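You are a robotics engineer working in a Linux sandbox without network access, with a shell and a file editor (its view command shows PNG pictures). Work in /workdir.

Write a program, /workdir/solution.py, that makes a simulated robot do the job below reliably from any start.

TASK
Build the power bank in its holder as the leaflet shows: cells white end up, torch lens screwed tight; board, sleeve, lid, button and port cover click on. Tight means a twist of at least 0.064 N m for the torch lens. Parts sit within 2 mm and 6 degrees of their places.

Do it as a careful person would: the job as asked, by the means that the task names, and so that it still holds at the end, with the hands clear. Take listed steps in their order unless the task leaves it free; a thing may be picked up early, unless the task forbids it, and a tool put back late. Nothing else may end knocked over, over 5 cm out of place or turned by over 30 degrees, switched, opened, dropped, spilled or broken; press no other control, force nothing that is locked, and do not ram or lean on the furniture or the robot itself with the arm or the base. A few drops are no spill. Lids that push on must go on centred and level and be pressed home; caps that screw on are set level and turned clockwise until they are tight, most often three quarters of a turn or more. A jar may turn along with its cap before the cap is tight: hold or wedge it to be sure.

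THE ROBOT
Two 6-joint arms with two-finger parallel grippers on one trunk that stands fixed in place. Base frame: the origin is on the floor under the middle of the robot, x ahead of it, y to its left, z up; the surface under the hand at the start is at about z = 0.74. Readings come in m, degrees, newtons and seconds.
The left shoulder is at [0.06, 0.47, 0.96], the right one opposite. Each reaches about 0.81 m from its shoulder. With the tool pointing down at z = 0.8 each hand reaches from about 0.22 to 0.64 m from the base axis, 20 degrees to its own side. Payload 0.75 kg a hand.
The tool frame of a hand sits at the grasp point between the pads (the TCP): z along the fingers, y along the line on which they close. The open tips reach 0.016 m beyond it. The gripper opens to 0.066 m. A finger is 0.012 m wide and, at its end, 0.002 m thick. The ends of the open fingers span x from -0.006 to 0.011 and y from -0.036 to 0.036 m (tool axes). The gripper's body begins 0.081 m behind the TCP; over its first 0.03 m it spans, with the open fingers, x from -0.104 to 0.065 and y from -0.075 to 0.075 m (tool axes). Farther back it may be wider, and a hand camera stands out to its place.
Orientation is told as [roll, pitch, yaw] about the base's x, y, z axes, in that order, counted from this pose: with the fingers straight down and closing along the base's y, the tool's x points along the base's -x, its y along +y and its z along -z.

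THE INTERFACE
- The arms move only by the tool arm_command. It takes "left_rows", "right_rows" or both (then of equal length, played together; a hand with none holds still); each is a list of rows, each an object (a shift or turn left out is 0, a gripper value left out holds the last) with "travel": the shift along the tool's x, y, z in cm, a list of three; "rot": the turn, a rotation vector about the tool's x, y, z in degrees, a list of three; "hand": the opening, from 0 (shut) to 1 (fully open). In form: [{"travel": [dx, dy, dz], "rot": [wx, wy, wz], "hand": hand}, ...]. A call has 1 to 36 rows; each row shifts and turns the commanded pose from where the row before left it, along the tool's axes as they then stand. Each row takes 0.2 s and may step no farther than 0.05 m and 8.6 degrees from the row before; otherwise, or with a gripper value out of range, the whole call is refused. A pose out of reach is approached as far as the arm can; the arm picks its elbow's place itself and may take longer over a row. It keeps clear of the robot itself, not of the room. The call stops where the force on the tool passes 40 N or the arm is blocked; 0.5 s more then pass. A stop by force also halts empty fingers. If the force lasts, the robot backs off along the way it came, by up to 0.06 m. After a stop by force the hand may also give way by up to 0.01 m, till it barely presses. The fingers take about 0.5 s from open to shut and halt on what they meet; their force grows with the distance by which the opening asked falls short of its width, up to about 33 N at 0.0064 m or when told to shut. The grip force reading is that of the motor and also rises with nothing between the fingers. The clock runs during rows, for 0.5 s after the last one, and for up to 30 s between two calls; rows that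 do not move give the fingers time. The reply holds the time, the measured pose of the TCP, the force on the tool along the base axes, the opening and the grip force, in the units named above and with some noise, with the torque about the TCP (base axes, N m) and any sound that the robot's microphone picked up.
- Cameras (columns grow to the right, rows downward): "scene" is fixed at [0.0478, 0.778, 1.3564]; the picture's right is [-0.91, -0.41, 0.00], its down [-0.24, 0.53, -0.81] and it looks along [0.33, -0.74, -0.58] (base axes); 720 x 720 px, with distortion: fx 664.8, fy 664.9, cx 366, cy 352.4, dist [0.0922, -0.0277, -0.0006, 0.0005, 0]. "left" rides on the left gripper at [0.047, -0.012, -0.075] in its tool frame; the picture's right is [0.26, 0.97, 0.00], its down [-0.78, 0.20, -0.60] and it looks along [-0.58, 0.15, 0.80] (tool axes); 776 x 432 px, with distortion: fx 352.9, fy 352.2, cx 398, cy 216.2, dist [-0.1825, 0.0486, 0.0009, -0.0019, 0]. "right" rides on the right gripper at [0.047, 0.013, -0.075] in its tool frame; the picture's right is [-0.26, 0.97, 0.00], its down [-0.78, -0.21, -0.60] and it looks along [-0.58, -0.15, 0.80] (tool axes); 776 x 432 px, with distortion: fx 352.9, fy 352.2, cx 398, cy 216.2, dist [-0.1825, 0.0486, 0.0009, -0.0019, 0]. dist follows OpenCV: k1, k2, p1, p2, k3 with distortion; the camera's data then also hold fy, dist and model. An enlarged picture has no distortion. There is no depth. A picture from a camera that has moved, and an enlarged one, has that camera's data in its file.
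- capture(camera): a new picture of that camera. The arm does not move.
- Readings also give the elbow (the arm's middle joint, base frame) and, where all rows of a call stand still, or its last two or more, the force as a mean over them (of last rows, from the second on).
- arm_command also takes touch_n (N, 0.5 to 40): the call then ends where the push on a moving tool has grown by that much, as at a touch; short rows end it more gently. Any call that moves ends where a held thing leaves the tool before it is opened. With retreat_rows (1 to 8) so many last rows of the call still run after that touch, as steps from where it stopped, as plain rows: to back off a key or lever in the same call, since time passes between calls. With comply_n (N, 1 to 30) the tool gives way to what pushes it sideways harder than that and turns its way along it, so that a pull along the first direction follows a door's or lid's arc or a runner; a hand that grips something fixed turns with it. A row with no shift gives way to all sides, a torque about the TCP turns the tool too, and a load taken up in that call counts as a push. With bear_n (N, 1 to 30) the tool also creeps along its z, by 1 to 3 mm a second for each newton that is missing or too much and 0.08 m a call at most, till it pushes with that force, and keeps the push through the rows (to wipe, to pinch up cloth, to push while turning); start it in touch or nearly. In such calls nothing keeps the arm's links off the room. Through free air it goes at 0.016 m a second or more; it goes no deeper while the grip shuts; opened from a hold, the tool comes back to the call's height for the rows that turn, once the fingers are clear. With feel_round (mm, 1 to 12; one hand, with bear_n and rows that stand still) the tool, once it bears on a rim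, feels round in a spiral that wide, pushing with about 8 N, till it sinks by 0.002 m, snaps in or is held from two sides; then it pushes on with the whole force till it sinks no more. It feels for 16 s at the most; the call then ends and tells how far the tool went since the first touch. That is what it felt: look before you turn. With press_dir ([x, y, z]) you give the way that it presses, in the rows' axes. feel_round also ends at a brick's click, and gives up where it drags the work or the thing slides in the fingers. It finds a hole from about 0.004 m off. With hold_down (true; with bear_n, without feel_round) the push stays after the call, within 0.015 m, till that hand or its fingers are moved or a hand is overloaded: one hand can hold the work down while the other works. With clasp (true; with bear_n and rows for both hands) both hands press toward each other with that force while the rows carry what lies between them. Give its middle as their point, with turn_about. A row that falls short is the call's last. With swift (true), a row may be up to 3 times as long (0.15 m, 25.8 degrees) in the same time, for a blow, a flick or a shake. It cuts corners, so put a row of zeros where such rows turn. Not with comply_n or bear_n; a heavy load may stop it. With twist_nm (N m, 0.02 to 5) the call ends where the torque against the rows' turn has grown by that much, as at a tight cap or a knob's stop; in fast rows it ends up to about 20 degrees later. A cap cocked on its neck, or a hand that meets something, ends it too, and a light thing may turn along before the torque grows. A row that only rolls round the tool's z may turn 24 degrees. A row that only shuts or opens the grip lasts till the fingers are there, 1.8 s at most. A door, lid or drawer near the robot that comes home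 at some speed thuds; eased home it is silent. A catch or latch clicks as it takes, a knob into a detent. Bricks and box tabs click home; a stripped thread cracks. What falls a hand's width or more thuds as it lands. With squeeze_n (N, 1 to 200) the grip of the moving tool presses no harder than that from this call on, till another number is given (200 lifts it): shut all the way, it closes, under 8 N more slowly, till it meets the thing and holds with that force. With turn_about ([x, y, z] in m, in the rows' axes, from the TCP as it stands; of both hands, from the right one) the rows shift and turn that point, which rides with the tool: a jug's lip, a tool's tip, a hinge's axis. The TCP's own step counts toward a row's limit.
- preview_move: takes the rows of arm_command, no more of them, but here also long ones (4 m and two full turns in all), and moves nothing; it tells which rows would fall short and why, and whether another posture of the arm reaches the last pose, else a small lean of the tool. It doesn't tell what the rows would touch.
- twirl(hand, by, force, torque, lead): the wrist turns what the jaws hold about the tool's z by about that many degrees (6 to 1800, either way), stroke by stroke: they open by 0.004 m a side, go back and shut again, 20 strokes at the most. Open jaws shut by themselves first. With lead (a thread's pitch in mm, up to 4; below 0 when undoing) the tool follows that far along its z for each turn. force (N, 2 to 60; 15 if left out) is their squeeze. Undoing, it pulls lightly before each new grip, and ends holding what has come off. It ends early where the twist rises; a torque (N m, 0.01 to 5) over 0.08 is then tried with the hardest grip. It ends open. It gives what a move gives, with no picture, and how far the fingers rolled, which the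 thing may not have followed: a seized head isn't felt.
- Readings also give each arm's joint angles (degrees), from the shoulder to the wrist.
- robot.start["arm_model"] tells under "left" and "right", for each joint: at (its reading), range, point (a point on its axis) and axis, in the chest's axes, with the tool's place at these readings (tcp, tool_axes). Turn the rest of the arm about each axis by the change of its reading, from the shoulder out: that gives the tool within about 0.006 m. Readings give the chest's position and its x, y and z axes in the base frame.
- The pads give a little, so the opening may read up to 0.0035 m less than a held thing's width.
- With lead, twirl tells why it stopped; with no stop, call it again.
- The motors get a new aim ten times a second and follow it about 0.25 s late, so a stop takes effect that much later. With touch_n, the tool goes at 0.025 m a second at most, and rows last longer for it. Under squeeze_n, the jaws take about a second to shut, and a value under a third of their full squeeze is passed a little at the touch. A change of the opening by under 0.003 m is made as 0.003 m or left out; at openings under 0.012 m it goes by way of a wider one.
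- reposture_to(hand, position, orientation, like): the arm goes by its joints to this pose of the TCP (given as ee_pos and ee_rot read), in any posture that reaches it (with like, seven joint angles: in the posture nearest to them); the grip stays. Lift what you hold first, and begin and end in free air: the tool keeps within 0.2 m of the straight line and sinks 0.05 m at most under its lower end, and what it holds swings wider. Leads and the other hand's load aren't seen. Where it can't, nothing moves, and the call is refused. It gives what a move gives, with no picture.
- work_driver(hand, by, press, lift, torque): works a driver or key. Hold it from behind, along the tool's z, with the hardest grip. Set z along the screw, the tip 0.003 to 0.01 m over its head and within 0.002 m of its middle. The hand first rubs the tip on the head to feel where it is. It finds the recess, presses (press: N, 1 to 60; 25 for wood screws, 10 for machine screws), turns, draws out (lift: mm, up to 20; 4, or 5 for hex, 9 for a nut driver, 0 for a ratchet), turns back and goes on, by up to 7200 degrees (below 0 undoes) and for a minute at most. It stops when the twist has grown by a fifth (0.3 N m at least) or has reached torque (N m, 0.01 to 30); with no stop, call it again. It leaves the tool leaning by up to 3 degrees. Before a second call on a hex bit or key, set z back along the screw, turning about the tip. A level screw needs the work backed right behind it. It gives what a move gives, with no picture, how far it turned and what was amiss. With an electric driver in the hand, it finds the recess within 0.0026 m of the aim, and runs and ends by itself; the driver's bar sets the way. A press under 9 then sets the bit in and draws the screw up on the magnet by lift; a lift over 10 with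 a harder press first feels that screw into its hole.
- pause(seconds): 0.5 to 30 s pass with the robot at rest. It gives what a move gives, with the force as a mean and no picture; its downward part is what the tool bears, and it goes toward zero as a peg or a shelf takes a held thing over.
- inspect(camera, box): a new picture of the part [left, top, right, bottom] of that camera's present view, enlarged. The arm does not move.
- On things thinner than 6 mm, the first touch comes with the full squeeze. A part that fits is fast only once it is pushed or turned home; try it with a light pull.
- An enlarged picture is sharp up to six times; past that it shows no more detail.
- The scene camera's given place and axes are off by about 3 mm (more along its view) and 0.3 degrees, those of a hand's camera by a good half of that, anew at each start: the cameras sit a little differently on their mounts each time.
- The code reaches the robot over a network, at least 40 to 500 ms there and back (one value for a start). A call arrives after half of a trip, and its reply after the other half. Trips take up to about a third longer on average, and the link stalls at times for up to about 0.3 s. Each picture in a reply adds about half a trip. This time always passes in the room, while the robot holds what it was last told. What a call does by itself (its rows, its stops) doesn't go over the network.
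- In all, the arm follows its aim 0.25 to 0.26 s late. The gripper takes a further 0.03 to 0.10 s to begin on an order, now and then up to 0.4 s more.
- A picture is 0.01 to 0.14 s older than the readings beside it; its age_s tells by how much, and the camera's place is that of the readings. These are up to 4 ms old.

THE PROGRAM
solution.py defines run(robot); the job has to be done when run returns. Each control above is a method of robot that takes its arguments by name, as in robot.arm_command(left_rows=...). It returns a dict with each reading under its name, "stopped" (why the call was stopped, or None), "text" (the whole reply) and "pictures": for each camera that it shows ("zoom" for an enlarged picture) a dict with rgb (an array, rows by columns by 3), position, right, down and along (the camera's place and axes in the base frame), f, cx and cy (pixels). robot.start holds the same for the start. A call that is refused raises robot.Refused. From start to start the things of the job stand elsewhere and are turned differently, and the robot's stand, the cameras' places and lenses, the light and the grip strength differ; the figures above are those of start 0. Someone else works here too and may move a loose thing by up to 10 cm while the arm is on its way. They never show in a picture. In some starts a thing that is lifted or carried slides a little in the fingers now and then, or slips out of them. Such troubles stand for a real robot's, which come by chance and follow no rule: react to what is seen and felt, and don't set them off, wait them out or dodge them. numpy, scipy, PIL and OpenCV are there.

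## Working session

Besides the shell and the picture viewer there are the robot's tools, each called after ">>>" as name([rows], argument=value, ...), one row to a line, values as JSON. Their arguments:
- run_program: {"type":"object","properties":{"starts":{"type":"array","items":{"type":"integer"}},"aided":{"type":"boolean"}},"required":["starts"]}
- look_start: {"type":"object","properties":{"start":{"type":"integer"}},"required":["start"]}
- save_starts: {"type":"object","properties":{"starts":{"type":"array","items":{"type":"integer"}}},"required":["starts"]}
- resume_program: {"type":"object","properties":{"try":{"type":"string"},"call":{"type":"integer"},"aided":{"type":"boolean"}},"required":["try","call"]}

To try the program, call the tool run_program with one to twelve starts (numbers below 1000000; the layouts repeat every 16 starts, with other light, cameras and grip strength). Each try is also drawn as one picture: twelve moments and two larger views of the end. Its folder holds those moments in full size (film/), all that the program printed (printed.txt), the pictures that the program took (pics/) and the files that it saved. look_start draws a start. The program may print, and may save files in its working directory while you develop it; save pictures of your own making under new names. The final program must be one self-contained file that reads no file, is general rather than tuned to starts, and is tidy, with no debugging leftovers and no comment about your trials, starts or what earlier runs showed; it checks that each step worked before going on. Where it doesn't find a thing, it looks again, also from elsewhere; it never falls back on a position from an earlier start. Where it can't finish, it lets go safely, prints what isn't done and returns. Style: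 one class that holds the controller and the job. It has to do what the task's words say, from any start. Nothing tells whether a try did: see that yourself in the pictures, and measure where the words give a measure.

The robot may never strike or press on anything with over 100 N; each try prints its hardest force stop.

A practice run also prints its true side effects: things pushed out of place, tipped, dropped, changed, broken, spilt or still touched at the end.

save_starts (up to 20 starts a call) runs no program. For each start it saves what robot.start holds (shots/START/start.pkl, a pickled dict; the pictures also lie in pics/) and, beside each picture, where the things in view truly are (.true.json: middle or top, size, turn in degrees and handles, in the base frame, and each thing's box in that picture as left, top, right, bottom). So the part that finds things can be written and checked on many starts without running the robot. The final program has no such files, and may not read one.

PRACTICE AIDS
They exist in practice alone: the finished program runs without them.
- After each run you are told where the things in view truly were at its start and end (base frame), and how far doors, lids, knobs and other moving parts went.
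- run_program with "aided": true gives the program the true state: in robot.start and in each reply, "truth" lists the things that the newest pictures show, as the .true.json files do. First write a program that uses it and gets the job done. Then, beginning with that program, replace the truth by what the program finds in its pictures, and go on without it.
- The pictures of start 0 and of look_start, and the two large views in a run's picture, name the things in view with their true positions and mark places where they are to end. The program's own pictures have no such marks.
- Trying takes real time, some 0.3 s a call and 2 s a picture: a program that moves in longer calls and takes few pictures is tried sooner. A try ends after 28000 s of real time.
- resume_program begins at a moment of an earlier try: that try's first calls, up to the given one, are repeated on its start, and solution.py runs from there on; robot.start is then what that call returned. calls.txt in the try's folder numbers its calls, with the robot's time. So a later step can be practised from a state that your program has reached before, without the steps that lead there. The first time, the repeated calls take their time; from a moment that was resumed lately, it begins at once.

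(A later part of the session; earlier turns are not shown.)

```bash
cd /workdir; cat dev/shapes2.py src/d_parts.py
```

```text
DIM=dict(sx=144.,sy=74.,sd=5.7,sz=6.85,hz=6.2,tl=110.9,tw=47.8,tz=17.45,til=108.,tiw=45.,tfz=8.5,
 dl=107.,dw=44.,dh=24.,dd=18.9,cd=17.8,ch=64.6,cw=14.5,ct=17.7,cb=7.,bl=106.1,bw=43.1,bh=1.3,bp=11.9,bz=1.85,
 rl=99.9,rw=37.9,rh=1.6,rd=5.,rdz=1.75,rcl=23.3,rcw=11.4,rcz=9.8,rpx=34.,rpd=5.7,rpz=9.8,
 sl=106.8,sw=43.9,sh=11.3,shd=12.8,shz=9.3,srl=105.8,srw=43.4,
 vl=114.4,vw=51.4,vh=81.8,vil=111.,viw=48.,vc=3.,vfl=111.,vfw=48.,
 ll=114.3,lw=51.4,lh=16.,lbx=-38.,lbd=18.,lbz=22.,lyd=5.9,lyz=22.1,lhx=-12.,lhd=13.6,lpx=35.,lpl=24.7,lpw=16.7,lsz=3.1,
 ol=96.,ow=38.,oh=5.7,obx=-38.,obd=13.8,obz=10.,oyd=5.1,oyz=10.9,ocl=17.3,ocw=11.6,ocz=11.3,ocx=7.,oux=35.,oul=5.6,ouw=13.,ouz=14.,
 al=184.4,aw=76.2,ah=17.,ad=19.,
 nd=27.1,nh=12.,ng=20.3,kl=28.05,kw=20.2,kh=8.3,kt=3.1,ud=12.8,uh=9.)
def shapes(D):
    D=Record(**D); S={}; H=hole_places()
    screws=corners(D.sx,D.sy)
    S['holder']=[top_edge(circles(D.sd,screws,12),D.sz,BLUE),foot_edge(circles(D.sd,screws,12),D.hz,BLUE),
        top_edge(oblong(D.tl,D.tw,2),D.tz,DARK),hole_edge(oblong(D.til,D.tiw,1),D.tz,None,DARK),
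        *walls(D.tl,D.tw,5,D.tz,1.5),block(91,68,0,8),block(132,40,0,8)]
    S['deep']=[top_edge(oblong(D.dl,D.dw),D.dh,RED,BRIGHT),foot_edge(oblong(D.dl,D.dw),0,RED),marking(circles(D.dd,H),D.dh,DARK),
        flanks(0.1,2,22,RED,corners(D.dl,D.dw)),block(D.dl,D.dw,0,D.dh)]
    S['cell']=[flanks(D.cd,3,62,GREEN),foot_edge(circles(D.cd),0.5,GREEN),marking(circles(D.cw),D.ch,(1,0,0)),top_edge(circles(D.ct),D.ch-0.3,GREEN),drum(D.cd,0,D.ch)]
    S['blue']=[top_edge(oblong(D.bl,D.bw),D.bh,BLUE),foot_edge(oblong(D.bl,D.bw),0,BLUE),marking(circles(D.bp,H,gap=0.55),D.bz,(1,0,0)),block(D.bl,D.bw,0,D.bh)]
    posts=[(D.rpx,0),(-D.rpx,0)]
    S['red']=[top_edge(oblong(D.rl,D.rw),D.rh,RED),foot_edge(oblong(D.rl,D.rw),0,RED),marking(circles(D.rd,H,10),D.rdz,UNRED),
        top_edge(oblong(D.rcl,D.rcw),D.rcz,(-1,0,0)),foot_edge(oblong(D.rcl,D.rcw),D.rh,(-1,0,0)),top_edge(circles(D.rpd,posts,12),D.rpz,UNRED),
        block(D.rl,D.rw,0,D.rh),block(D.rcl,D.rcw,0,D.rcz)]+[drum(D.rpd,0,D.rpz,p) for p in posts]
    S['shallow']=[marking(circles(D.shd,H),D.shz,DARK),foot_edge(oblong(D.sl,D.sw),0,BLUE),top_edge(oblong(D.srl,D.srw,2),D.sh,BLUE),
        block(D.sl,D.sw,0,D.shz),*walls(D.srl,D.srw,0,D.sh,2.2)]
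    S['sleeve']=[top_edge(oblong(D.vl,D.vw,3),D.vh,BLUE,PALE),marking(oblong(D.vil,D.viw,2),D.vh,(0,0,-1)),foot_edge(oblong(D.vl,D.vw,3),0,BLUE),foot_edge(turned_in(oblong(D.vfl,D.vfw,2)),0,NAVY),
        flanks(2*D.vc,3,79,BLUE,corners(D.vl,D.vw,D.vc)),*walls(D.vl,D.vw,0,D.vh,1.6,D.vc)]
    S['lid']=[top_edge(oblong(D.ll,D.lw,3),D.lh,DARK,BRIGHT),foot_edge(oblong(D.ll,D.lw,3),D.lsz,DARK),
        top_edge(circles(D.lbd,[(D.lbx,0)],24),D.lbz,BRIGHT),marking(circles(D.lyd,[(D.lbx,0)],16),D.lyz,YELLOW),
        top_edge(circles(D.lhd,[(D.lhx,0)]),D.lh,DARK),top_edge(oblong(D.lpl,D.lpw,at=(D.lpx,0)),D.lh,DARK),
        block(D.ll,D.lw,D.lsz,D.lh,3),drum(D.lbd,0,D.lbz,(D.lbx,0))]
    S['board']=[top_edge(oblong(D.ol,D.ow,2),D.oh,GREEN),foot_edge(oblong(D.ol,D.ow,2),D.oh-1.6,GREEN),top_edge(circles(D.obd,[(D.obx,0)]),D.obz,RED),
        marking(circles(D.oyd,[(D.obx,0)],14),D.oyz,YELLOW),top_edge(oblong(D.ocl,D.ocw,at=(D.ocx,0)),D.ocz,RED),foot_edge(oblong(D.ocl,D.ocw,at=(D.ocx,0)),D.oh,RED),
        block(D.ol,D.ow,D.oh-1.6,D.oh,2),block(D.ocl,D.ocw,5,D.ocz,at=(D.ocx,0)),drum(D.obd,5,D.obz,(D.obx,0)),block(6,6,5,10,at=(-12,0)),
        *[p for x in(D.oux-7,D.oux+7) for p in(block(D.oul,D.ouw,5,D.ouz,at=(x,0)),top_edge(oblong(D.oul,D.ouw,at=(x,0)),D.ouz,RED))]]
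    S['rack']=[top_edge(oblong(D.al,D.aw,step=4),D.ah,BLUE,BRIGHT),foot_edge(oblong(D.al,D.aw,step=4),0,BLUE),
        marking(circles(D.ad,[(36*i,19*j) for i in range(-2,3) for j in(1,-1)],10),D.ah,DARK),block(D.al,D.aw,0,D.ah)]
    S['lens']=[marking(circles(D.ng,count=32),D.nh,EITHER),top_edge(circles(D.nd,count=40),D.nh,PALE,PALE),drum(D.nd,0,D.nh)]
    S['cover']=[top_edge(oblong(D.kl,D.kw,1,step=1),D.kh,PALE),foot_edge(oblong(D.kl,D.kw,1,step=1),D.kh-D.kt,PALE),block(D.kl,D.kw,D.kh-D.kt,D.kh,1)]
    S['button']=[top_edge(circles(D.ud,count=32),D.uh-0.5,RED),foot_edge(circles(D.ud,count=32),0,RED),flanks(D.ud,1,8,RED,step=1),drum(D.ud,0,D.uh)]
    return S
SHAPES=shapes(DIM)


# ---------------------------------------------------------------- the parts

LEANS = tuple(range(-48, 49, 8))


def grip_site(width, tip, low, top, slides=(0,), at=(0, 0), turn=0.0, cost=0.0, room=9, precise=True, leeway=2, leans=LEANS):
    """Where a part can be held, in mm and degrees.

    tip is the fingertips' height, low the lowest that a leaning tip may come, top that of the faces held, slides are shifts
    along them, room is how much wider the fingers open, leeway is how far off they may be in height, and a site that isn't
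    precise serves only to fetch the part.
    """
    return Record(width=width * MM, tip=tip * MM, low=low * MM, top=top * MM, slides=np.array(slides) * MM, at=np.array(at) * MM,
                  turn=turn * DEG, cost=cost, room=room * MM, precise=precise, leeway=leeway, leans=np.array(leans) * DEG)


ROUND = 24
LONG = (0, -15, 15, -30, 30, -42, 42)
KINDS = {
    "holder": Record(size=(160, 91, 17.5), turns=2, sites=[]),
    "rack": Record(size=(184, 76, 17), turns=2, sites=[]),
    "blue": Record(size=(106, 43, 2), turns=2, sites=[grip_site(43, -0.8, -4, 1.3, LONG + (-47, 47), leeway=0.8)]),
    "deep": Record(size=(107, 44, 24), turns=2, sites=[grip_site(44, 14, 10, 24, LONG + (-47, 47))]),
    "cell": Record(size=(18, 18, 65), turns=ROUND, sites=[
        grip_site(18, 55, 46, 65, leans=range(-64, 65, 8)),
        grip_site(18, 36, 0, 65, cost=-8, precise=False, leans=(-120, -105, -90, -75, 75, 90, 105, 120))]),
    "shallow": Record(size=(107, 44, 11), turns=2, sites=[grip_site(44, 4, 1.5, 11, LONG)]),
    "red": Record(size=(100, 38, 10), turns=2, sites=[
        grip_site(11.5, 4.5, 3, 10, (0, -5, 5), leeway=1), grip_site(23.5, 4.5, 3, 10, turn=90, cost=0.5, leeway=1)]),
    "board": Record(size=(96, 38, 14), turns=1, sites=[
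        grip_site(38, 2.5, 1.2, 5.7, LONG, leeway=1), grip_site(20, 8, 6.8, 14, at=(35, 0), turn=90, cost=5, room=7, precise=False, leeway=1),
        *[grip_site(14, 7, 6.3, 10, at=(-38, 0), turn=turn, cost=7, precise=False, leeway=1) for turn in (30, 60, 90, 120, 150)]]),
    "sleeve": Record(size=(114, 51, 82), turns=2, sites=[
        grip_site(51.3, 70, 61, 82, LONG), grip_site(1.6, 70, 61, 82, (0, -10, 10), (56.2, 0), 90, 6, 14, False)]),
    "lid": Record(size=(114, 51, 22), turns=1, sites=[grip_site(51.3, 9, 6, 16, LONG)]),
    "lens": Record(size=(27, 27, 12), turns=ROUND, sites=[grip_site(27, 5, 3.5, 12, leeway=1.2)]),
    "button": Record(size=(13, 13, 9), turns=ROUND, sites=[grip_site(12.8, 5, 4.2, 9, room=7, leeway=0.8)]),
    "cover": Record(size=(28, 20, 8), turns=2, sites=[grip_site(20.2, 5.2, 4.5, 8.3, leeway=0.8), grip_site(28, 5.2, 4.5, 8.3, turn=90, cost=0.3, leeway=0.8)]),
}
FINGER_FACE = np.array([(x * (TIP_HALF_WIDTH + 0.29 * back), 0, -back) for x in np.linspace(-1, 1, 21) for back in np.arange(0, 0.0085, 0.0005)])


@cache
def grips_of(kind):
    """The ways to hold a part: the tool's pose in the part's axes, the middle and width of what is held, and a cost."""
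    grips = []
    for site in KINDS[kind].sites:
        for side in (0, np.pi) if KINDS[kind].turns == 1 or site.at.any() else (0,):
            for lean in site.leans:
                R = rot_z(site.turn + side) @ DOWN @ rot_y(lean)
                height = max(site.tip, site.low + TIP_HALF_WIDTH * abs(np.sin(lean)))
                face = FINGER_FACE @ R.T + height * UP
                touching = face[face[:, 2] < site.top].mean(0)
                for slide in site.slides:
                    middle = np.r_[site.at + slide * rot_z(site.turn)[:2, 0], touching[2]]
                    tip = middle - touching + height * UP
                    grips.append(Record(pose=pose(R, tip - R @ TIP_MIDDLE), width=site.width, opening=site.width + site.room,
                                        lean=lean, middle=middle, precise=site.precise, leeway=site.leeway,
                                        cost=site.cost + (abs(lean - 5 * DEG) / (24 * DEG)) ** 2 + (slide / 0.025) ** 2))
    return grips


@cache
def holds_of(kind):
    """The tool's poses for each grip, by the part's symmetries."""
    return np.array([[turn @ grip.pose for turn in symmetries(kind)] for grip in grips_of(kind)])


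def symmetries(kind):
    return [flat_pose(0, 0, 0, 2 * np.pi * k / KINDS[kind].turns) for k in range(KINDS[kind].turns)]


def likest(kind, where, hold, like):
    """The pose of a hold on a part, in the symmetric way that is most like a given pose."""
    best = min((where @ turn @ hold for turn in symmetries(kind)), key=lambda T: np.linalg.norm(difference(T, like)[3:]))
    if KINDS[kind].turns == ROUND:
        best = where @ flat_pose(0, 0, 0, difference(like, best)[3:] @ where[:3, 2]) @ inverse(where) @ best
    return best


def middle_of(kind, where):
    return apply(where, (0, 0, KINDS[kind].size[2] * MM / 2))


def fallen(thing):
    return tilt_of(thing.pose) > 10 * DEG


def hull_points(kind):
    length, width, height = KINDS[kind].size
    if KINDS[kind].turns == ROUND:
        ring = circles(width, count=8)[0]
    else:
        ring = oblong(length, width, -0.8, step=13)[0]
    return np.vstack([raised(ring, z) for z in np.linspace(0, height, 2 + int(height // 25))]) * MM


def fixtures_round(holder):
    """The leaflet that leans behind the holder and the wall behind that, as solids."""
    facing = flat_pose(*holder[:3, 3], wrap(yaw_of(holder) + np.pi / 2, np.pi))
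    leaflet = Record(kind="solid", normals=np.array([rot_y(30 * DEG) @ (-1, 0, 0), (0, 1, 0), (0, -1, 0), UP]),
                     offsets=np.array([-0.114 * np.cos(30 * DEG), 0.218, 0.218, 0.27]))
    wall = Record(kind="solid", normals=np.array([[-1.0, 0, 0]]), offsets=np.array([-0.31]))
    return placed_solids(Record(shape=[leaflet, wall], pose=facing))


def recipe(slack, rims=(), seat=None, leave=0.0, force=0, spot=None, cants=(0,)):
    """How a part is set in its place, by heights above that place in mm.

    slack is how well it has to be lined up (mm level, mm up, degrees of tilt and of turn), rims are where it has to find
    an opening, seat holds the heights at which it stands beside and in a close fit, and leave is where it is let go.
    force snaps it home, if need be pressing on spot, and cants are the tilts toward the robot at which it still goes in.
    """
    return Record(slack=slack, rims=[rim * MM for rim in rims], seat=seat and np.array(seat) * MM, leave=leave * MM,
                  top=max(*rims, *(seat or (0,)), leave) * MM, force=force, spot=spot and np.array(spot) * MM, cants=cants, cant=0.0)


RECIPES = {
    "table": recipe((3, 2, 1.5, 4), seat=(0, 0)),
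    "blue": recipe((0.4, 1.5, 0.8, 0.3), leave=13, cants=(0, 4, 8)),
    "deep": recipe((0.35, 1, 0.6, 0.25), rims=[7], cants=(0, 4, 7)),
    "cell": recipe((0.5, 1.2, 1, 10), rims=[23.5], leave=12),
    "shallow": recipe((0.45, 1, 0.6, 0.3), rims=[7.5], leave=-2),
    "red": recipe((0.5, 1, 0.8, 0.5), seat=(1, 1)),
    "board": recipe((0.5, 1, 0.8, 0.6), seat=(4.1, 0.8), force=32, spot=(4, 0, 11)),
    "sleeve": recipe((0.6, 1.2, 0.6, 0.5), rims=[67, 22], seat=(5.7, 1.5), force=32),
    "lid": recipe((0.6, 1, 0.6, 0.5), seat=(4.2, 1.2), force=32, spot=(5, 0, 16)),
    "lens": recipe((0.6, 1, 1, 10), seat=(6.8, 3.8)),
    "cover": recipe((0.5, 1, 1, 1.2), seat=(5.2, 1.5), leave=2.5, force=26, spot=(0, 0, 8.3)),
    "button": recipe((0.5, 1, 1, 10), seat=(4, 1.2), leave=2, force=26, spot=(0, 0, 9)),
}

# The leaflet's steps: each part, what it is set on, and where on that (mm).
STEPS = ([("blue", "holder", (0, 0, 9)), ("deep", "holder", (0, 0, 10.2))]
         + [("cell", "deep", (x, y, 0.5)) for x, y in sorted(hole_places(), key=lambda p: (-p[1], -p[0]))]
         + [("shallow", "deep", (0, 0, 57.2)), ("red", "shallow", (0, 0, 9)), ("board", "red", (0, 0, 5.7)),
            ("sleeve", "holder", (0, 0, 12)), ("lid", "sleeve", (0, 0, 76)),
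            ("lens", "lid", (-38, 0, 16)), ("cover", "lid", (35, 0, 10.8)), ("button", "lid", (-12, 0, 12))])
```

```bash
cd /workdir; cat src/c_vision.py
```

```text
# ---------------------------------------------------------------- fitting shapes to pictures

EDGE_NOISE, EDGE_BLOAT = 0.7, 0.25
WIDE_SEARCH = 0.008


def make_view(picture, screens):
    """A picture with the solids (camera axes) that block its sight."""
    rgb = np.ascontiguousarray(picture["rgb"], np.uint8)
    return Record(rgb=rgb, f=np.array([picture["f"], picture.get("fy", picture["f"])]),
                  centre=np.array([picture["cx"], picture["cy"]]), dist=np.array(picture.get("dist", np.zeros(5)), float),
                  size=np.array(rgb.shape[1::-1]), pose=None, screens=screens, tones=None)


def to_pixels(view, local):
    """Pixels of points in the camera's axes; those outside the lens's field land far outside the picture."""
    xy = local[..., :2] / np.maximum(local[..., 2:], 1e-4)
    x, y = xy[..., 0], xy[..., 1]
    k1, k2, p1, p2, k3 = view.dist
    r = np.minimum(x * x + y * y, 3.0)
    gain = 1 + r * (k1 + r * (k2 + r * k3))
    bent = np.stack([x * gain + 2 * p1 * x * y + p2 * (r + 2 * x * x), y * gain + p1 * (r + 2 * y * y) + 2 * p2 * x * y], -1)
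    return np.clip(bent * view.f + view.centre, -9999, 9999)


def to_rays(view, pixels):
    """The directions of pixels in the camera's axes."""
    rays = np.concatenate([(pixels - view.centre) / view.f, np.ones(pixels.shape[:-1] + (1,))], -1)
    for _ in range(12):
        rays[..., :2] += (pixels - to_pixels(view, rays)) / view.f
    return unit(rays)


def project(view, points):
    return to_pixels(view, apply(inverse(view.pose), points))


def in_picture(view, pixels, border=2):
    return ((pixels >= border) & (pixels <= view.size - 1 - border)).all(-1)


def sample(image, pixels):
    flat = pixels.reshape(-1, 2).astype(np.float32)
    columns = 512
    grid = np.zeros((-(-len(flat) // columns) * columns or columns, 2), np.float32)
    grid[:len(flat)] = flat
    out = cv2.remap(image, grid.reshape(-1, columns, 2), None, cv2.INTER_LINEAR, borderMode=cv2.BORDER_REPLICATE)
    return out.reshape(len(grid), -1)[:len(flat)].reshape(pixels.shape[:-1] + image.shape[2:])


def placed_solids(body, grow=0.0):
    R, p = body.pose[:3, :3], body.pose[:3, 3]
    return [(s.normals @ R.T, s.offsets + grow + s.normals @ R.T @ p) for s in body.shape if s.kind == "solid"]


def clearance(points, solids):
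    """About how far the nearest point stays from the solids; below 0 where one is inside."""
    return min([(points @ normals.T - offsets).max(1).min() for normals, offsets in solids], default=1.0)


def blocked(points, eye, solids):
    """Whether the line from each point to the eye passes through one of the convex solids."""
    hidden = np.zeros(len(points), bool)
    for normals, offsets in solids:
        start, end = points @ normals.T - offsets, normals @ eye - offsets
        near = ~((start > 0) & (end > 0)).any(1) & ~hidden
        if near.any():
            start = start[near]
            with np.errstate(divide="ignore", invalid="ignore"):
                t = start / (start - end)
            hidden[near] = np.where(start > 0, t, 0).max(1) < np.where(end > 0, t, 1).min(1)
    return hidden


def out_of_sight(view, points, solids):
    return blocked(points, view.pose[:3, 3], solids) | blocked(apply(inverse(view.pose), points), np.zeros(3), view.screens)


def outline(view, body, others=()):
    """The points of a body's edges that the other solids leave in view, with their pixels, outward directions and tints."""
    eye = apply(inverse(body.pose), view.pose[:3, 3])
    found = []
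    for number, piece in enumerate(body.shape):
        if piece.kind == "edge":
            sight = unit(eye - piece.point)
            facing, other = (sight * piece.face).sum(1) > 0.04, (sight * piece.other).sum(1) > 0
            for crease, tint in enumerate(piece.tints):
                rows = np.flatnonzero(facing & (other == bool(crease)))
                if tint is not None and len(rows):
                    found.append((piece.point[rows], piece.out[rows], np.cross(piece.face[rows], piece.out[rows]), tint, number, rows))
        elif piece.kind == "flank":
            toward = raised((eye - piece.axis)[:, :2], 0)
            cosine = np.minimum(piece.radius / np.linalg.norm(toward, axis=1, keepdims=True), 1)
            for sign in (1, -1):
                out = unit(toward) * cosine + sign * np.cross(UP, unit(toward)) * np.sqrt(1 - cosine ** 2)
                rows = np.flatnonzero((cosine[:, 0] < 0.8) & ((out * np.sign(piece.axis))[:, :2] > -0.05).all(1))
                if len(rows):
                    found.append(((piece.axis + piece.radius * out)[rows], out[rows], np.tile(UP, (len(rows), 1)), piece.tints[0], number, rows))
    if not found:
        return None
    local, out, along = (np.vstack([f[k] for f in found]) for k in range(3))
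    tint = np.vstack([np.tile(f[3], (len(f[0]), 1)) for f in found]).astype(np.float32)
    piece = np.concatenate([np.full(len(f[0]), f[4]) for f in found])
    row = np.concatenate([f[5] for f in found])
    points = apply(body.pose, local)
    pixels = project(view, points)
    keep = ~blocked(points, view.pose[:3, 3], placed_solids(body, -0.2 * MM))
    whole = keep.sum()
    keep &= in_picture(view, pixels, 4)
    keep[keep] = ~out_of_sight(view, points[keep], others)
    if not keep.any():
        return None
    local, out, along, pixels = local[keep], out[keep], along[keep], pixels[keep]
    tangent = unit(project(view, apply(body.pose, local + 1e-5 * along)) - pixels)
    normal = np.c_[-tangent[:, 1], tangent[:, 0]]
    normal *= np.sign((normal * (project(view, apply(body.pose, local + 1e-5 * out)) - pixels)).sum(1))[:, None]
    return Record(local=local, pixels=pixels, normal=normal, tint=tint[keep], piece=piece[keep], row=row[keep], out=out, whole=whole)


def find_edges(view, edges, reach):
    """How far along its normal each edge truly lies, in pixels, and how sure that is (0 to 1)."""
    steps = np.arange(-np.ceil(reach) - 2, np.ceil(reach) + 2.1, 0.5)
    tangent = np.c_[-edges.normal[:, 1], edges.normal[:, 0]]
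    line = edges.pixels[:, None] + steps[:, None] * edges.normal[:, None]
    profile = sum(sample(view.rgb, line + k * tangent[:, None]).astype(np.float32) for k in (-1, 0, 1)) / 3
    level = (np.log(profile + 12) * edges.tint[:, None]).sum(-1)
    drop = level[:, :-4] - level[:, 4:]
    drop = np.where((edges.tint == EITHER).all(1, keepdims=True), np.abs(drop), drop)
    peak = (drop[:, 1:-1] >= drop[:, :-2]) & (drop[:, 1:-1] > drop[:, 2:])
    merit = np.where(peak, np.sqrt(np.clip(drop[:, 1:-1], 0, 0.6)), 0) * np.exp(-0.5 * (steps[3:-3] / (0.7 * reach)) ** 2)
    rows = np.arange(len(profile))
    best = merit.argmax(1) + 1
    change = profile[:, :-4] - profile[:, 4:]
    slope = (change * change[rows, best][:, None]).sum(-1)
    around = np.clip(best[:, None] + np.arange(-1, 2), 1, slope.shape[1] - 2)
    top = around[rows, slope[rows[:, None], around].argmax(1)]
    a, b, c = (slope[rows, top + k] for k in (-1, 0, 1))
    offset = steps[top + 2] + 0.5 * np.clip(0.5 * (c - a) / np.maximum(2 * b - a - c, 1e-6), -1, 1)
    return offset, np.clip((drop[rows, best] - 0.03) / 0.07, 0, 1) * (merit.max(1) > 0)


def edge_motion(view, points, normal):
    """How each edge moves along its normal, in pixels, as its point shifts along the outer axes."""
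    pixels = project(view, points)
    return np.stack([((project(view, points + 1e-6 * e) - pixels) * normal).sum(1) * 1e6 for e in np.eye(3)], 1)


def fit(view, body, others, expected, spread, reaches=(5, 3, 2)):
    """Moves a body from where it stands till its edges lie on those in the picture.

    Gives its pose and covariance, how many edge points are in sight and the share of them that was found.
    """
    body = Record(shape=body.shape, pose=body.pose)
    firmness = np.linalg.inv(spread)
    for reach in reaches:
        edges = outline(view, body, others)
        if edges is None:
            return Record(pose=expected, twist=np.zeros(6), surprise=0.0, spread=spread, count=0, whole=1, share=0.0)
        offset, sure = find_edges(view, edges, reach)
        goal = (edges.pixels * edges.normal).sum(1) + offset
        groups = (edges.piece[:, None] == np.unique(edges.piece)).astype(float)
        bloat = np.zeros(groups.shape[1])
        for scale in (0.6 * reach, 0.4 * reach, 0.3 * reach):
            points = apply(body.pose, edges.local)
            miss = goal - (project(view, points) * edges.normal).sum(1)
            motion = edge_motion(view, points, edges.normal)
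            J = np.c_[motion, np.cross(points - body.pose[:3, 3], motion)]
            for _ in range(2):
                left = miss - groups @ bloat
                weight = sure / (1 + (left / scale) ** 2) ** 2 / EDGE_NOISE ** 2
                hold = weight @ groups + 1 / EDGE_BLOAT ** 2
                bloat = (weight * miss) @ groups / hold
            shared = (J * weight[:, None]).T @ groups
            H = (J * weight[:, None]).T @ J - (shared / hold) @ shared.T + firmness
            pull = J.T @ (weight * miss) - shared @ bloat + firmness @ difference(expected, body.pose)
            body.pose = nudged(body.pose, np.linalg.solve(H, pull))
    twist = difference(body.pose, expected)
    return Record(pose=body.pose, twist=twist, surprise=twist @ firmness @ twist, spread=np.linalg.inv(H), count=len(left),
                  whole=edges.whole, share=((sure > 0.3) & (np.abs(left) < 1.0)).mean())


def shift_scores(view, edges, radius):
    """How well the edges lie on the picture's for each shift of up to radius pixels."""
    pixels = np.round(edges.pixels).astype(int)
    low, high = np.maximum(pixels.min(0) - radius - 5, 0), pixels.max(0) + radius + 6
    logs = np.log(view.rgb[low[1]:high[1], low[0]:high[0]] + np.float32(12))
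    score = np.zeros((2 * radius + 1, 2 * radius + 1), np.float32)
    for tint in np.unique(edges.tint, axis=0):
        level = cv2.GaussianBlur(cv2.transform(logs, tint[None]), (0, 0), 0.8)
        dx, dy = cv2.Sobel(level, cv2.CV_32F, 1, 0) / 8, cv2.Sobel(level, cv2.CV_32F, 0, 1) / 8
        soft = np.sqrt(dx ** 2 + dy ** 2 + 0.04 ** 2)
        slope = cv2.copyMakeBorder(cv2.GaussianBlur(cv2.merge([dx / soft, dy / soft]), (0, 0), 1.5), *[radius] * 4, cv2.BORDER_CONSTANT, value=0)
        rows = (edges.tint == tint).all(1)
        for (u, v), normal in zip(pixels[rows] - low, edges.normal[rows].astype(np.float32)):
            rise = slope[v:v + 2 * radius + 1, u:u + 2 * radius + 1] @ normal
            score += np.abs(rise) if tuple(tint) == EITHER else -rise
    return score / (len(pixels) + 5)


def rough_fits(view, body, others, spread):
    """The few poses, within the given spread, at which the body's edges lie about on those in the picture."""
    turn = np.sqrt(spread[5, 5])
    steps = int(2.2 * turn / (4 * DEG))
    peaks = []
    for angle in np.arange(-steps, steps + 1) * 4 * DEG:
        guess = Record(shape=body.shape, pose=nudged(body.pose, spread[5] / spread[5, 5] * angle))
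        edges = outline(view, guess, others)
        if edges is None:
            continue
        rest = spread - np.outer(spread[5], spread[5]) / (spread[5, 5] + (2 * DEG) ** 2)
        middle = apply(guess.pose, edges.local.mean(0))
        J = edge_motion(view, np.array([middle, middle]), np.eye(2)) @ lever(guess.pose[:3, 3], middle)[:3]
        scatter = J @ rest @ J.T + np.eye(2)
        radius = int(min(3.5 * np.sqrt(np.linalg.eigvalsh(scatter)[1]), 90))
        if radius < 6 and not steps:
            break
        shifts = np.stack(np.meshgrid(*[np.arange(-radius, radius + 1.0)] * 2), -1)
        surprise = (shifts @ np.linalg.inv(scatter) * shifts).sum(-1) + (angle / turn) ** 2
        score = shift_scores(view, edges, radius) * np.exp(-0.02 * surprise)
        for _ in range(3 if np.trace(spread[:3, :3]) > WIDE_SEARCH ** 2 else 1):
            shift = shifts.reshape(-1, 2)[score.argmax()]
            peaks.append((score.max(), nudged(guess.pose, rest @ J.T @ np.linalg.solve(scatter, shift))))
            score[np.linalg.norm(shifts - shift, axis=-1) < 8] = -1
    poses = []
    for score, T in sorted(peaks, key=lambda peak: -peak[0]):
        if score > 0.65 * max(peak[0] for peak in peaks) and all(np.linalg.norm((T - P)[:3, 3]) > WIDE_SEARCH for P in poses):
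            poses.append(T)
    return poses[:3] or [body.pose]


# ---------------------------------------------------------------- the gripper

TIP = 0.016
TIP_MIDDLE = np.array([0.0025, 0.0, TIP])
TIP_HALF_WIDTH = 0.0055
FULL_OPENING = 0.066


def finger_solids(opening, grow=1.5 * MM):
    """Each finger as two convex solids in the tool's axes."""
    solids = []
    for sign in (1, -1):
        for planes in (
                [((0, 0, 1), (0, 0, TIP)), ((0, 0, -1), (0, 0, -0.081)),
                 ((0, -1, -0.07), (0, 1.0 * MM, TIP)), ((0, 1, 0.45), (0, 1.2 * MM, TIP)), ((0, 1, 0), (0, 0.026, 0)),
                 ((1, 0, 0.30), (0.008, 0, TIP)), ((-1, 0, 0.30), (-0.003, 0, TIP))],
                [((0, 0, 1), (0, 0, -0.038)), ((0, 0, -1), (0, 0, -0.081)), ((0, -1, 0), (0, 0.009, 0)),
                 ((0, 1, 0), (0, 0.026, 0)), ((1, 0, 0), (0.032, 0, 0)), ((1, 0, 0.9), (0.024, 0, -0.038)),
                 ((-1, 0, 0), (-0.030, 0, 0))]):
            normals = unit([n for n, _ in planes]) * (1, sign, 1)
            points = (np.array([p for _, p in planes]) + (0, opening / 2, 0)) * (1, sign, 1)
            solids.append((normals, (normals * points).sum(1) + grow))
    return solids


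def finger_screens(opening, mount):
    return [(n @ mount[:3, :3], d - n @ mount[:3, 3]) for n, d in finger_solids(opening)]


def finger_points(opening):
    points = []
    for back in (0, 0.004, 0.009, 0.015, 0.023, 0.032, 0.043, 0.055, 0.07, 0.085):
        half, thick = min(TIP_HALF_WIDTH + 0.29 * back + 0.008 * (back > 0.06), 0.031), min(0.002 + 0.42 * back, 0.026)
        points += [(TIP_MIDDLE[0] + x * half, side * (opening / 2 + y), TIP - back)
                   for x in (-1, 0, 1) for y in (0, thick) for side in (1, -1)]
    return np.array(points)


def grid_points(xs, ys, zs):
    return np.stack(np.meshgrid(xs, ys, zs), -1).reshape(-1, 3) * MM


BODY_POINTS = np.vstack([
    grid_points((-25, 0, 25), np.linspace(-76, 76, 11), (-81, -112)),
    grid_points((36, 52, 68), (-30, -15, 0, 15, 30), (-70, -88, -106)),
    grid_points((-50, -68, -86, -104), (-24, -8, 8, 24), (-102,)),
    grid_points((-115,), (-24, -8, 8, 24), (-125, -150, -175)),
    grid_points((-45, 45), (-40, 0, 40), (-130, -165, -200, -240))])
```

```bash
cd /workdir; sed -n 1,300p src/f_main.py
```

```text
# ---------------------------------------------------------------- the builder

SPARE = 0.005
STIFFNESS = np.array([200, 285, 285, 69, 165, 10])
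SHOULDER = np.eye(6)[1]
MOST_TRIM = np.r_[[0.004] * 3, [0.7 * DEG] * 3]
LEVEL = np.array([1, 1, 0, 0, 0, 1])
SUNK = 0.0017

# An arm's errors are its joints' offsets and twists of its base, its hand and its camera's mount.
JOINTS, BASE, DRIFT, MOUNT = (slice(6 * k, 6 * k + 6) for k in range(4))
ARM_SPREADS = (np.eye(6) * (2 * DEG) ** 2, spread_of(3, 0.4), spread_of(0.35, 0.06), spread_of((2, 2, 3), 0.25))
PICTURE_SPREAD = spread_of(0.1, 0.1)
NUDGES = (spread_of(2, 2), spread_of((7, 7, 4), (4, 4, 7)))
SLIPS = (spread_of((3, 1, 3), (3, 5, 3)), spread_of((8, 1, 8), (3, 14, 3)))
DROPS = (spread_of(3, 3), spread_of((12, 12, 8), (6, 6, 14)))
MOST_THINGS = 28
RELAY_COST = 7
LEAST_MERIT = 0.3
SURVEY = ((0.3, (0.25, 0.34, 0.43, 0.52, 0.61, 0.70)), (0.06, (0.66, 0.55, 0.45, 0.35, 0.25)))
CLEAR_SIGHT = 22 * DEG
WHITE_END = 0.15
TWIST = 0.09
SCREW_SQUEEZE = 8

# How far a part may be off its place (mm level, mm up, degrees of tilt and of turn) to be home, on its seat, or near.
HOME, CELL_HOME, ON_SEAT, NEAR = (3, 2.6, 2.6, 3), (5, 6, 6, 180), (3, 7, 8, 7), (14, 14, 20, 20)


def reach_cost(spare):
    return np.where(spare < SPARE, np.inf, (np.maximum(0.04 - spare, 0) / 0.025) ** 2 + (np.maximum(0.012 - spare, 0) / 0.004) ** 2)


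def upright_enough(heights):
    """Whether a tool points down and closes about level, by the upward parts of its x, y and z axes."""
    return (heights[..., 2] < -0.4) & (np.abs(heights[..., 1]) < 0.45)


def looseness(shoulder, q):
    """How far each joint droops under the arm's weight, and how far its friction holds it back."""
    T = forward(shoulder, q)[0]
    reach = np.linalg.norm((wrist_of(T) + 0.07 * T[:3, 2] - shoulder)[:2])
    return np.array([0, 2.2 * reach, 0.45, 0, 0, 0]) * DEG, np.array([0.07, 1.65 * reach, 0.25, 0.1, 0.12, 0.1]) * DEG


def slack_scale(slack):
    return np.r_[np.array(slack)[[0, 0, 1]] * MM, np.array(slack)[[2, 2, 3]] * DEG]


class Builder:
    """Keeps a map of the bench and of the arms' own errors, and builds the power bank by it."""

    def __init__(self, robot):
        self.robot, self.reply = robot, robot.start
        self.things = []
        self.watched = []
        self.snapped = False
        self.failures = []
        self.fixtures = []
        self.bare = np.zeros(PLAN.shape[:2], bool)
        self.spread = np.zeros((48 + 6 * MOST_THINGS,) * 2)
        chest = pose(np.array(self.reply["chest axes"]).T, self.reply["chest position"])
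        self.arms = []
        for k, name in enumerate(HANDS):
            read = read_pose(self.reply, name)
            self.arms.append(Record(
                name=name, shoulder=apply(chest, self.reply["arm_model"][name]["point"][1]), aim=read, looked_from=read,
                mount=inverse(read) @ camera_pose(self.reply["pictures"][name]), looks=0, error=np.zeros(24),
                slot=np.arange(24 * k, 24 * k + 24), trim=np.zeros(6), misses=0, wood=None, held=None, grip=None))
            for part, spread in zip((JOINTS, BASE, DRIFT, MOUNT), ARM_SPREADS):
                self.forget(self.arms[k].slot[part], spread)

    def call(self, control, **arguments):
        self.reply = getattr(self.robot, control)(**arguments)
        self.snapped |= "snap" in self.reply["text"]
        return self.reply

    # ------------------------------------------------------------ the map

    def forget(self, slot, spread):
        self.spread[slot, :] = self.spread[:, slot] = 0
        self.spread[np.ix_(slot, slot)] = spread

    def loosen(self, thing, spread):
        self.spread[np.ix_(thing.slot, thing.slot)] += spread

    def add_thing(self, kind, where, spread):
        first = min(set(range(48, len(self.spread), 6)) - {thing.slot[0] for thing in self.things})
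        thing = Record(kind=kind, shape=SHAPES[kind], pose=where, slot=np.arange(first, first + 6), in_hand=None,
                       built=False, seen=None)
        self.things.append(thing)
        self.forget(thing.slot, spread)
        return thing

    def remove(self, thing):
        self.things = [other for other in self.things if other is not thing]

    def all_of(self, kind):
        return [thing for thing in self.things if thing.kind == kind]

    def reading(self, arm):
        return read_pose(self.reply, arm.name)

    def base_error(self, arm):
        return nudged(pose(None, arm.shoulder), arm.error[BASE]) @ pose(None, -arm.shoulder)

    def tool(self, arm, read=None):
        """Where the tool truly is at a reading, by default the latest."""
        q = joints_for(arm.shoulder, self.reading(arm) if read is None else read) + arm.error[JOINTS]
        return nudged(self.base_error(arm) @ forward(arm.shoulder, q)[0], arm.error[DRIFT])

    def joints_at(self, arm, T):
        """The joint readings at which the tool truly is at T."""
        return joints_for(arm.shoulder, inverse(self.base_error(arm)) @ nudged(T, -arm.error[DRIFT])) - arm.error[JOINTS]

    def spare(self, arm, T):
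        """The reach that is left with the tool truly at T."""
        read = forward(arm.shoulder, self.joints_at(arm, T))[0]
        return min(spare_reach(arm.shoulder, wrist_of(read)), spare_reach(arm.shoulder, wrist_of(T)) + 0.005)

    def in_reach(self, arm, T):
        """T, drawn in toward the shoulder as far as need be."""
        T = drawn_in(arm.shoulder, T)
        return drawn_in(arm.shoulder, T, SPARE + spare_reach(arm.shoulder, wrist_of(T)) - self.spare(arm, T))

    def solids(self, leave_out=(), near=None, within=0.0):
        return [solid for thing in self.things if not any(thing is other for other in leave_out)
                and (near is None or np.linalg.norm((thing.pose[:3, 3] - near)[:2]) < within + KINDS[thing.kind].size[0] * MM / 2)
                for solid in placed_solids(thing)]

    def place_view(self, view):
        arm = view.arm
        view.tool = self.tool(arm, view.read)
        view.pose = view.tool @ nudged(arm.mount, arm.error[MOUNT])
        if arm.held:
            arm.held.pose = view.tool @ arm.held.in_hand

    def relative_motion(self, view, thing):
        """How a thing moves against a camera with each number of the map."""
        arm, at, A = view.arm, thing.pose[:3, 3], np.zeros((6, len(self.spread)))
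        A[:, arm.slot[MOUNT]] = -lever(view.pose[:3, 3], at) @ turned_axes(view.tool)
        if thing is arm.held:
            A[:, thing.slot] = turned_axes(view.tool)
        else:
            A[:, thing.slot] = np.eye(6)
            A[:, arm.slot[JOINTS]] = -jacobian(arm.shoulder, joints_for(arm.shoulder, view.read) + arm.error[JOINTS], at)
            A[:, arm.slot[BASE]] = -lever(arm.shoulder, at)
            A[:, arm.slot[DRIFT]] = -lever(view.tool[:3, 3], at)
        return A

    def learn(self, found):
        """Carries what a picture showed about one thing over to the whole map."""
        gain = self.spread @ found.motion.T @ np.linalg.inv(found.before)
        self.spread -= gain @ (found.before - found.spread) @ gain.T
        self.spread = (self.spread + self.spread.T) / 2
        change = gain @ found.twist
        for arm in self.arms:
            arm.error += change[arm.slot]
        for thing in self.things:
            if thing.in_hand is None:
                thing.pose = nudged(thing.pose, change[thing.slot])
            else:
                thing.in_hand = nudged(thing.in_hand, change[thing.slot])

    def examine(self, view, thing, search=None, doubt=np.zeros((6, 6))):
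        """Fits a thing to a picture near where the map has it, searching as widely as the map is unsure."""
        A = self.relative_motion(view, thing)
        spread = A @ self.spread @ A.T + A[:, thing.slot] @ doubt @ A[:, thing.slot].T + PICTURE_SPREAD
        middle = (view.pose[:3, 3] + thing.pose[:3, 3]) / 2
        others = self.solids([thing], middle, np.linalg.norm((middle - thing.pose[:3, 3])[:2]) + 0.06)
        found = max((fit(view, Record(shape=thing.shape, pose=guess), others, thing.pose, spread)
                     for guess in rough_fits(view, thing, others, spread if search is None else search)),
                    key=lambda f: f.share * f.count ** 0.2 * np.exp(-0.01 * f.surprise))
        found.motion, found.before, found.doubt = A, spread, doubt
        width = np.sqrt(np.trace(spread[:3, :3])) if search is None else 0
        if width > WIDE_SEARCH:
            found.good = found.share > (0.9 if width > 2.5 * WIDE_SEARCH else 0.8) and found.count > max(20, 0.5 * found.whole)
        else:
            found.good = found.share > 0.55 and found.count * found.share >= 10
        found.good &= found.surprise < 60 and all(np.linalg.norm(middle_of(other.kind, other.pose) - middle_of(thing.kind, found.pose)) > 0.011
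                                                  for other in self.all_of(thing.kind) if other is not thing)
        return found

    def match(self, view, thing, watched=False):
        """Looks for a thing near where the map has it, farther off if it is watched, and learns from it if it is there."""
        if not in_picture(view, project(view, apply(thing.pose, hull_points(thing.kind)))).any():
            return None
        found = self.examine(view, thing)
        for doubt in SLIPS if thing is view.arm.held else NUDGES:
            if (found.good and found.surprise < 18 and found.share > 0.85 * watched) or not (found.good or watched):
                break
            again = self.examine(view, thing, doubt=doubt)
            if again.good and (not found.good or found.surprise >= 18 or again.share > found.share + 0.08):
                found = again
        if found.good:
            self.loosen(thing, found.doubt)
            self.learn(found)
            self.place_view(view)
        return found

    def turn_to(self, view):
        """Makes a picture the one that the map learns from; the hand's drift differs from place to place."""
        arm = view.arm
        way = difference(view.read, arm.looked_from)
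        kept, drift = np.exp(-0.05 - np.linalg.norm(way[:3]) / 0.15 - np.linalg.norm(way[3:])), arm.slot[DRIFT]
        arm.looked_from = view.read
        arm.error[DRIFT] *= kept
        self.spread[drift, :] *= kept
        self.spread[:, drift] *= kept
        self.spread[np.ix_(drift, drift)] += (1 - kept ** 2) * ARM_SPREADS[2]
        self.place_view(view)

    def picture(self, arm):
        picture = self.robot.capture(camera=arm.name)["pictures"][arm.name]
        arm.looks += 1
        arm.mount = nudged(arm.mount, difference(inverse(self.reading(arm)) @ camera_pose(picture), arm.mount) / arm.looks)
        view = make_view(picture, finger_screens(self.reply[arm.name + "_width"], nudged(arm.mount, arm.error[MOUNT])))
        view.arm, view.read, view.wood = arm, camera_pose(picture) @ inverse(arm.mount), arm.wood
        self.turn_to(view)
        return view

    def look(self, arm):
        """Takes a picture and brings the map into line with it."""
        view = self.picture(arm)
        if arm.held:
            self.loosen(arm.held, spread_of((1, 0.3, 1.5), (0.5, 2, 0.5)))
        for thing in sorted(self.things, key=lambda t: -KINDS[t.kind].size[0] / np.linalg.norm(t.pose[:3, 3] - view.pose[:3, 3])):
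            thing.seen = self.match(view, thing, any(thing is other for other in self.watched))
        if arm.wood is not None:
            self.chart(view)
        return view

    # ------------------------------------------------------------ finding

    def sightings(self, view, kind):
        """The things of a kind that a picture shows standing on the table and the map hasn't."""
        self.place_view(view)
        sightings = []
        for patch in patches(view, SIGNS[kind], {"cell": 12, "rack": 8}.get(kind, 3)):
            for flip in (0, np.pi) if KINDS[kind].turns == 1 else (0,):
                guess = flat_pose(*patch.place, SIGNS[kind].foot, patch.yaw + flip)
                if self.taken(kind, guess):
                    continue
                thing = self.add_thing(kind, guess, SIGNS[kind].spread)
                found = self.examine(view, thing, spread_of((4, 4, 0.1), (0.1, 0.1, 1 if KINDS[kind].turns == ROUND else 4)))
                self.remove(thing)
                merit = found.share ** 2 * found.count / (found.count + 0.3 * found.whole) * (0.5 + 0.6 * patch.score)
                if found.share > 0.7 and found.surprise < 20 and found.count > max(25, 0.45 * found.whole) and merit > LEAST_MERIT:
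                    sightings.append(Record(view=view, place=inverse(view.pose) @ found.pose, merit=merit))
        return sightings

    def taken(self, kind, where):
        middle = middle_of(kind, where)
        return clearance(middle[None], self.fixtures) < 0 or any(
            (np.abs(apply(inverse(thing.pose), middle)[:2]) < np.array(KINDS[thing.kind].size[:2]) * MM / 2 + 0.003).all()
            for thing in self.things if thing.in_hand is None and (thing.kind, kind) != ("rack", "cell") and not fallen(thing))

    def discover(self, views, kind):
        """Adds to the map what these pictures show best of a kind, till it has as many as there are; tells whether it found any."""
        missing = self.missing(kind)
        for sighting in sorted([each for view in views for each in self.sightings(view, kind)], key=lambda s: -s.merit):
            self.turn_to(sighting.view)
            seen = sighting.view.pose @ sighting.place
            where = flat_pose(*seen[:2, 3], SIGNS[kind].foot, yaw_of(seen))
            if self.missing(kind) and not self.taken(kind, where):
                self.adopt(kind, where, SIGNS[kind].spread, sighting.view, views, spread_of(1, 0.5))
        return self.missing(kind) < missing

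    def adopt(self, kind, where, spread, view, views, search=None):
        """Enters a thing in the map if a picture shows it near a pose and the other pictures don't speak against it."""
        self.turn_to(view)
        before = self.spread.copy(), [arm.error.copy() for arm in self.arms], [(thing.pose, thing.in_hand) for thing in self.things]
        thing = self.add_thing(kind, where, spread)
        found = self.examine(view, thing, search)
        votes = [found.good]
        if found.good:
            self.learn(found)
            for other in sorted(views, key=lambda v: (v.arm is not view.arm, np.linalg.norm(difference(v.read, view.read))))[1:]:
                self.turn_to(other)
                found = self.match(other, thing)
                if found and found.count > 0.6 * found.whole:
                    votes.append(found.share > 0.6)
        if np.mean(votes) < 0.55:
            self.remove(thing)
            self.spread = before[0]
            for arm, error in zip(self.arms, before[1]):
                arm.error = error
            for other, poses in zip(self.things, before[2]):
                other.pose, other.in_hand = poses
            return False
        if kind == "holder":
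            self.fixtures = fixtures_round(thing.pose)
        return True

    def missing(self, kind):
        return (10 if kind == "cell" else 1) - len(self.all_of(kind))

    def vantage(self, arm, eye, target, above_axis=CLEAR_SIGHT):
```

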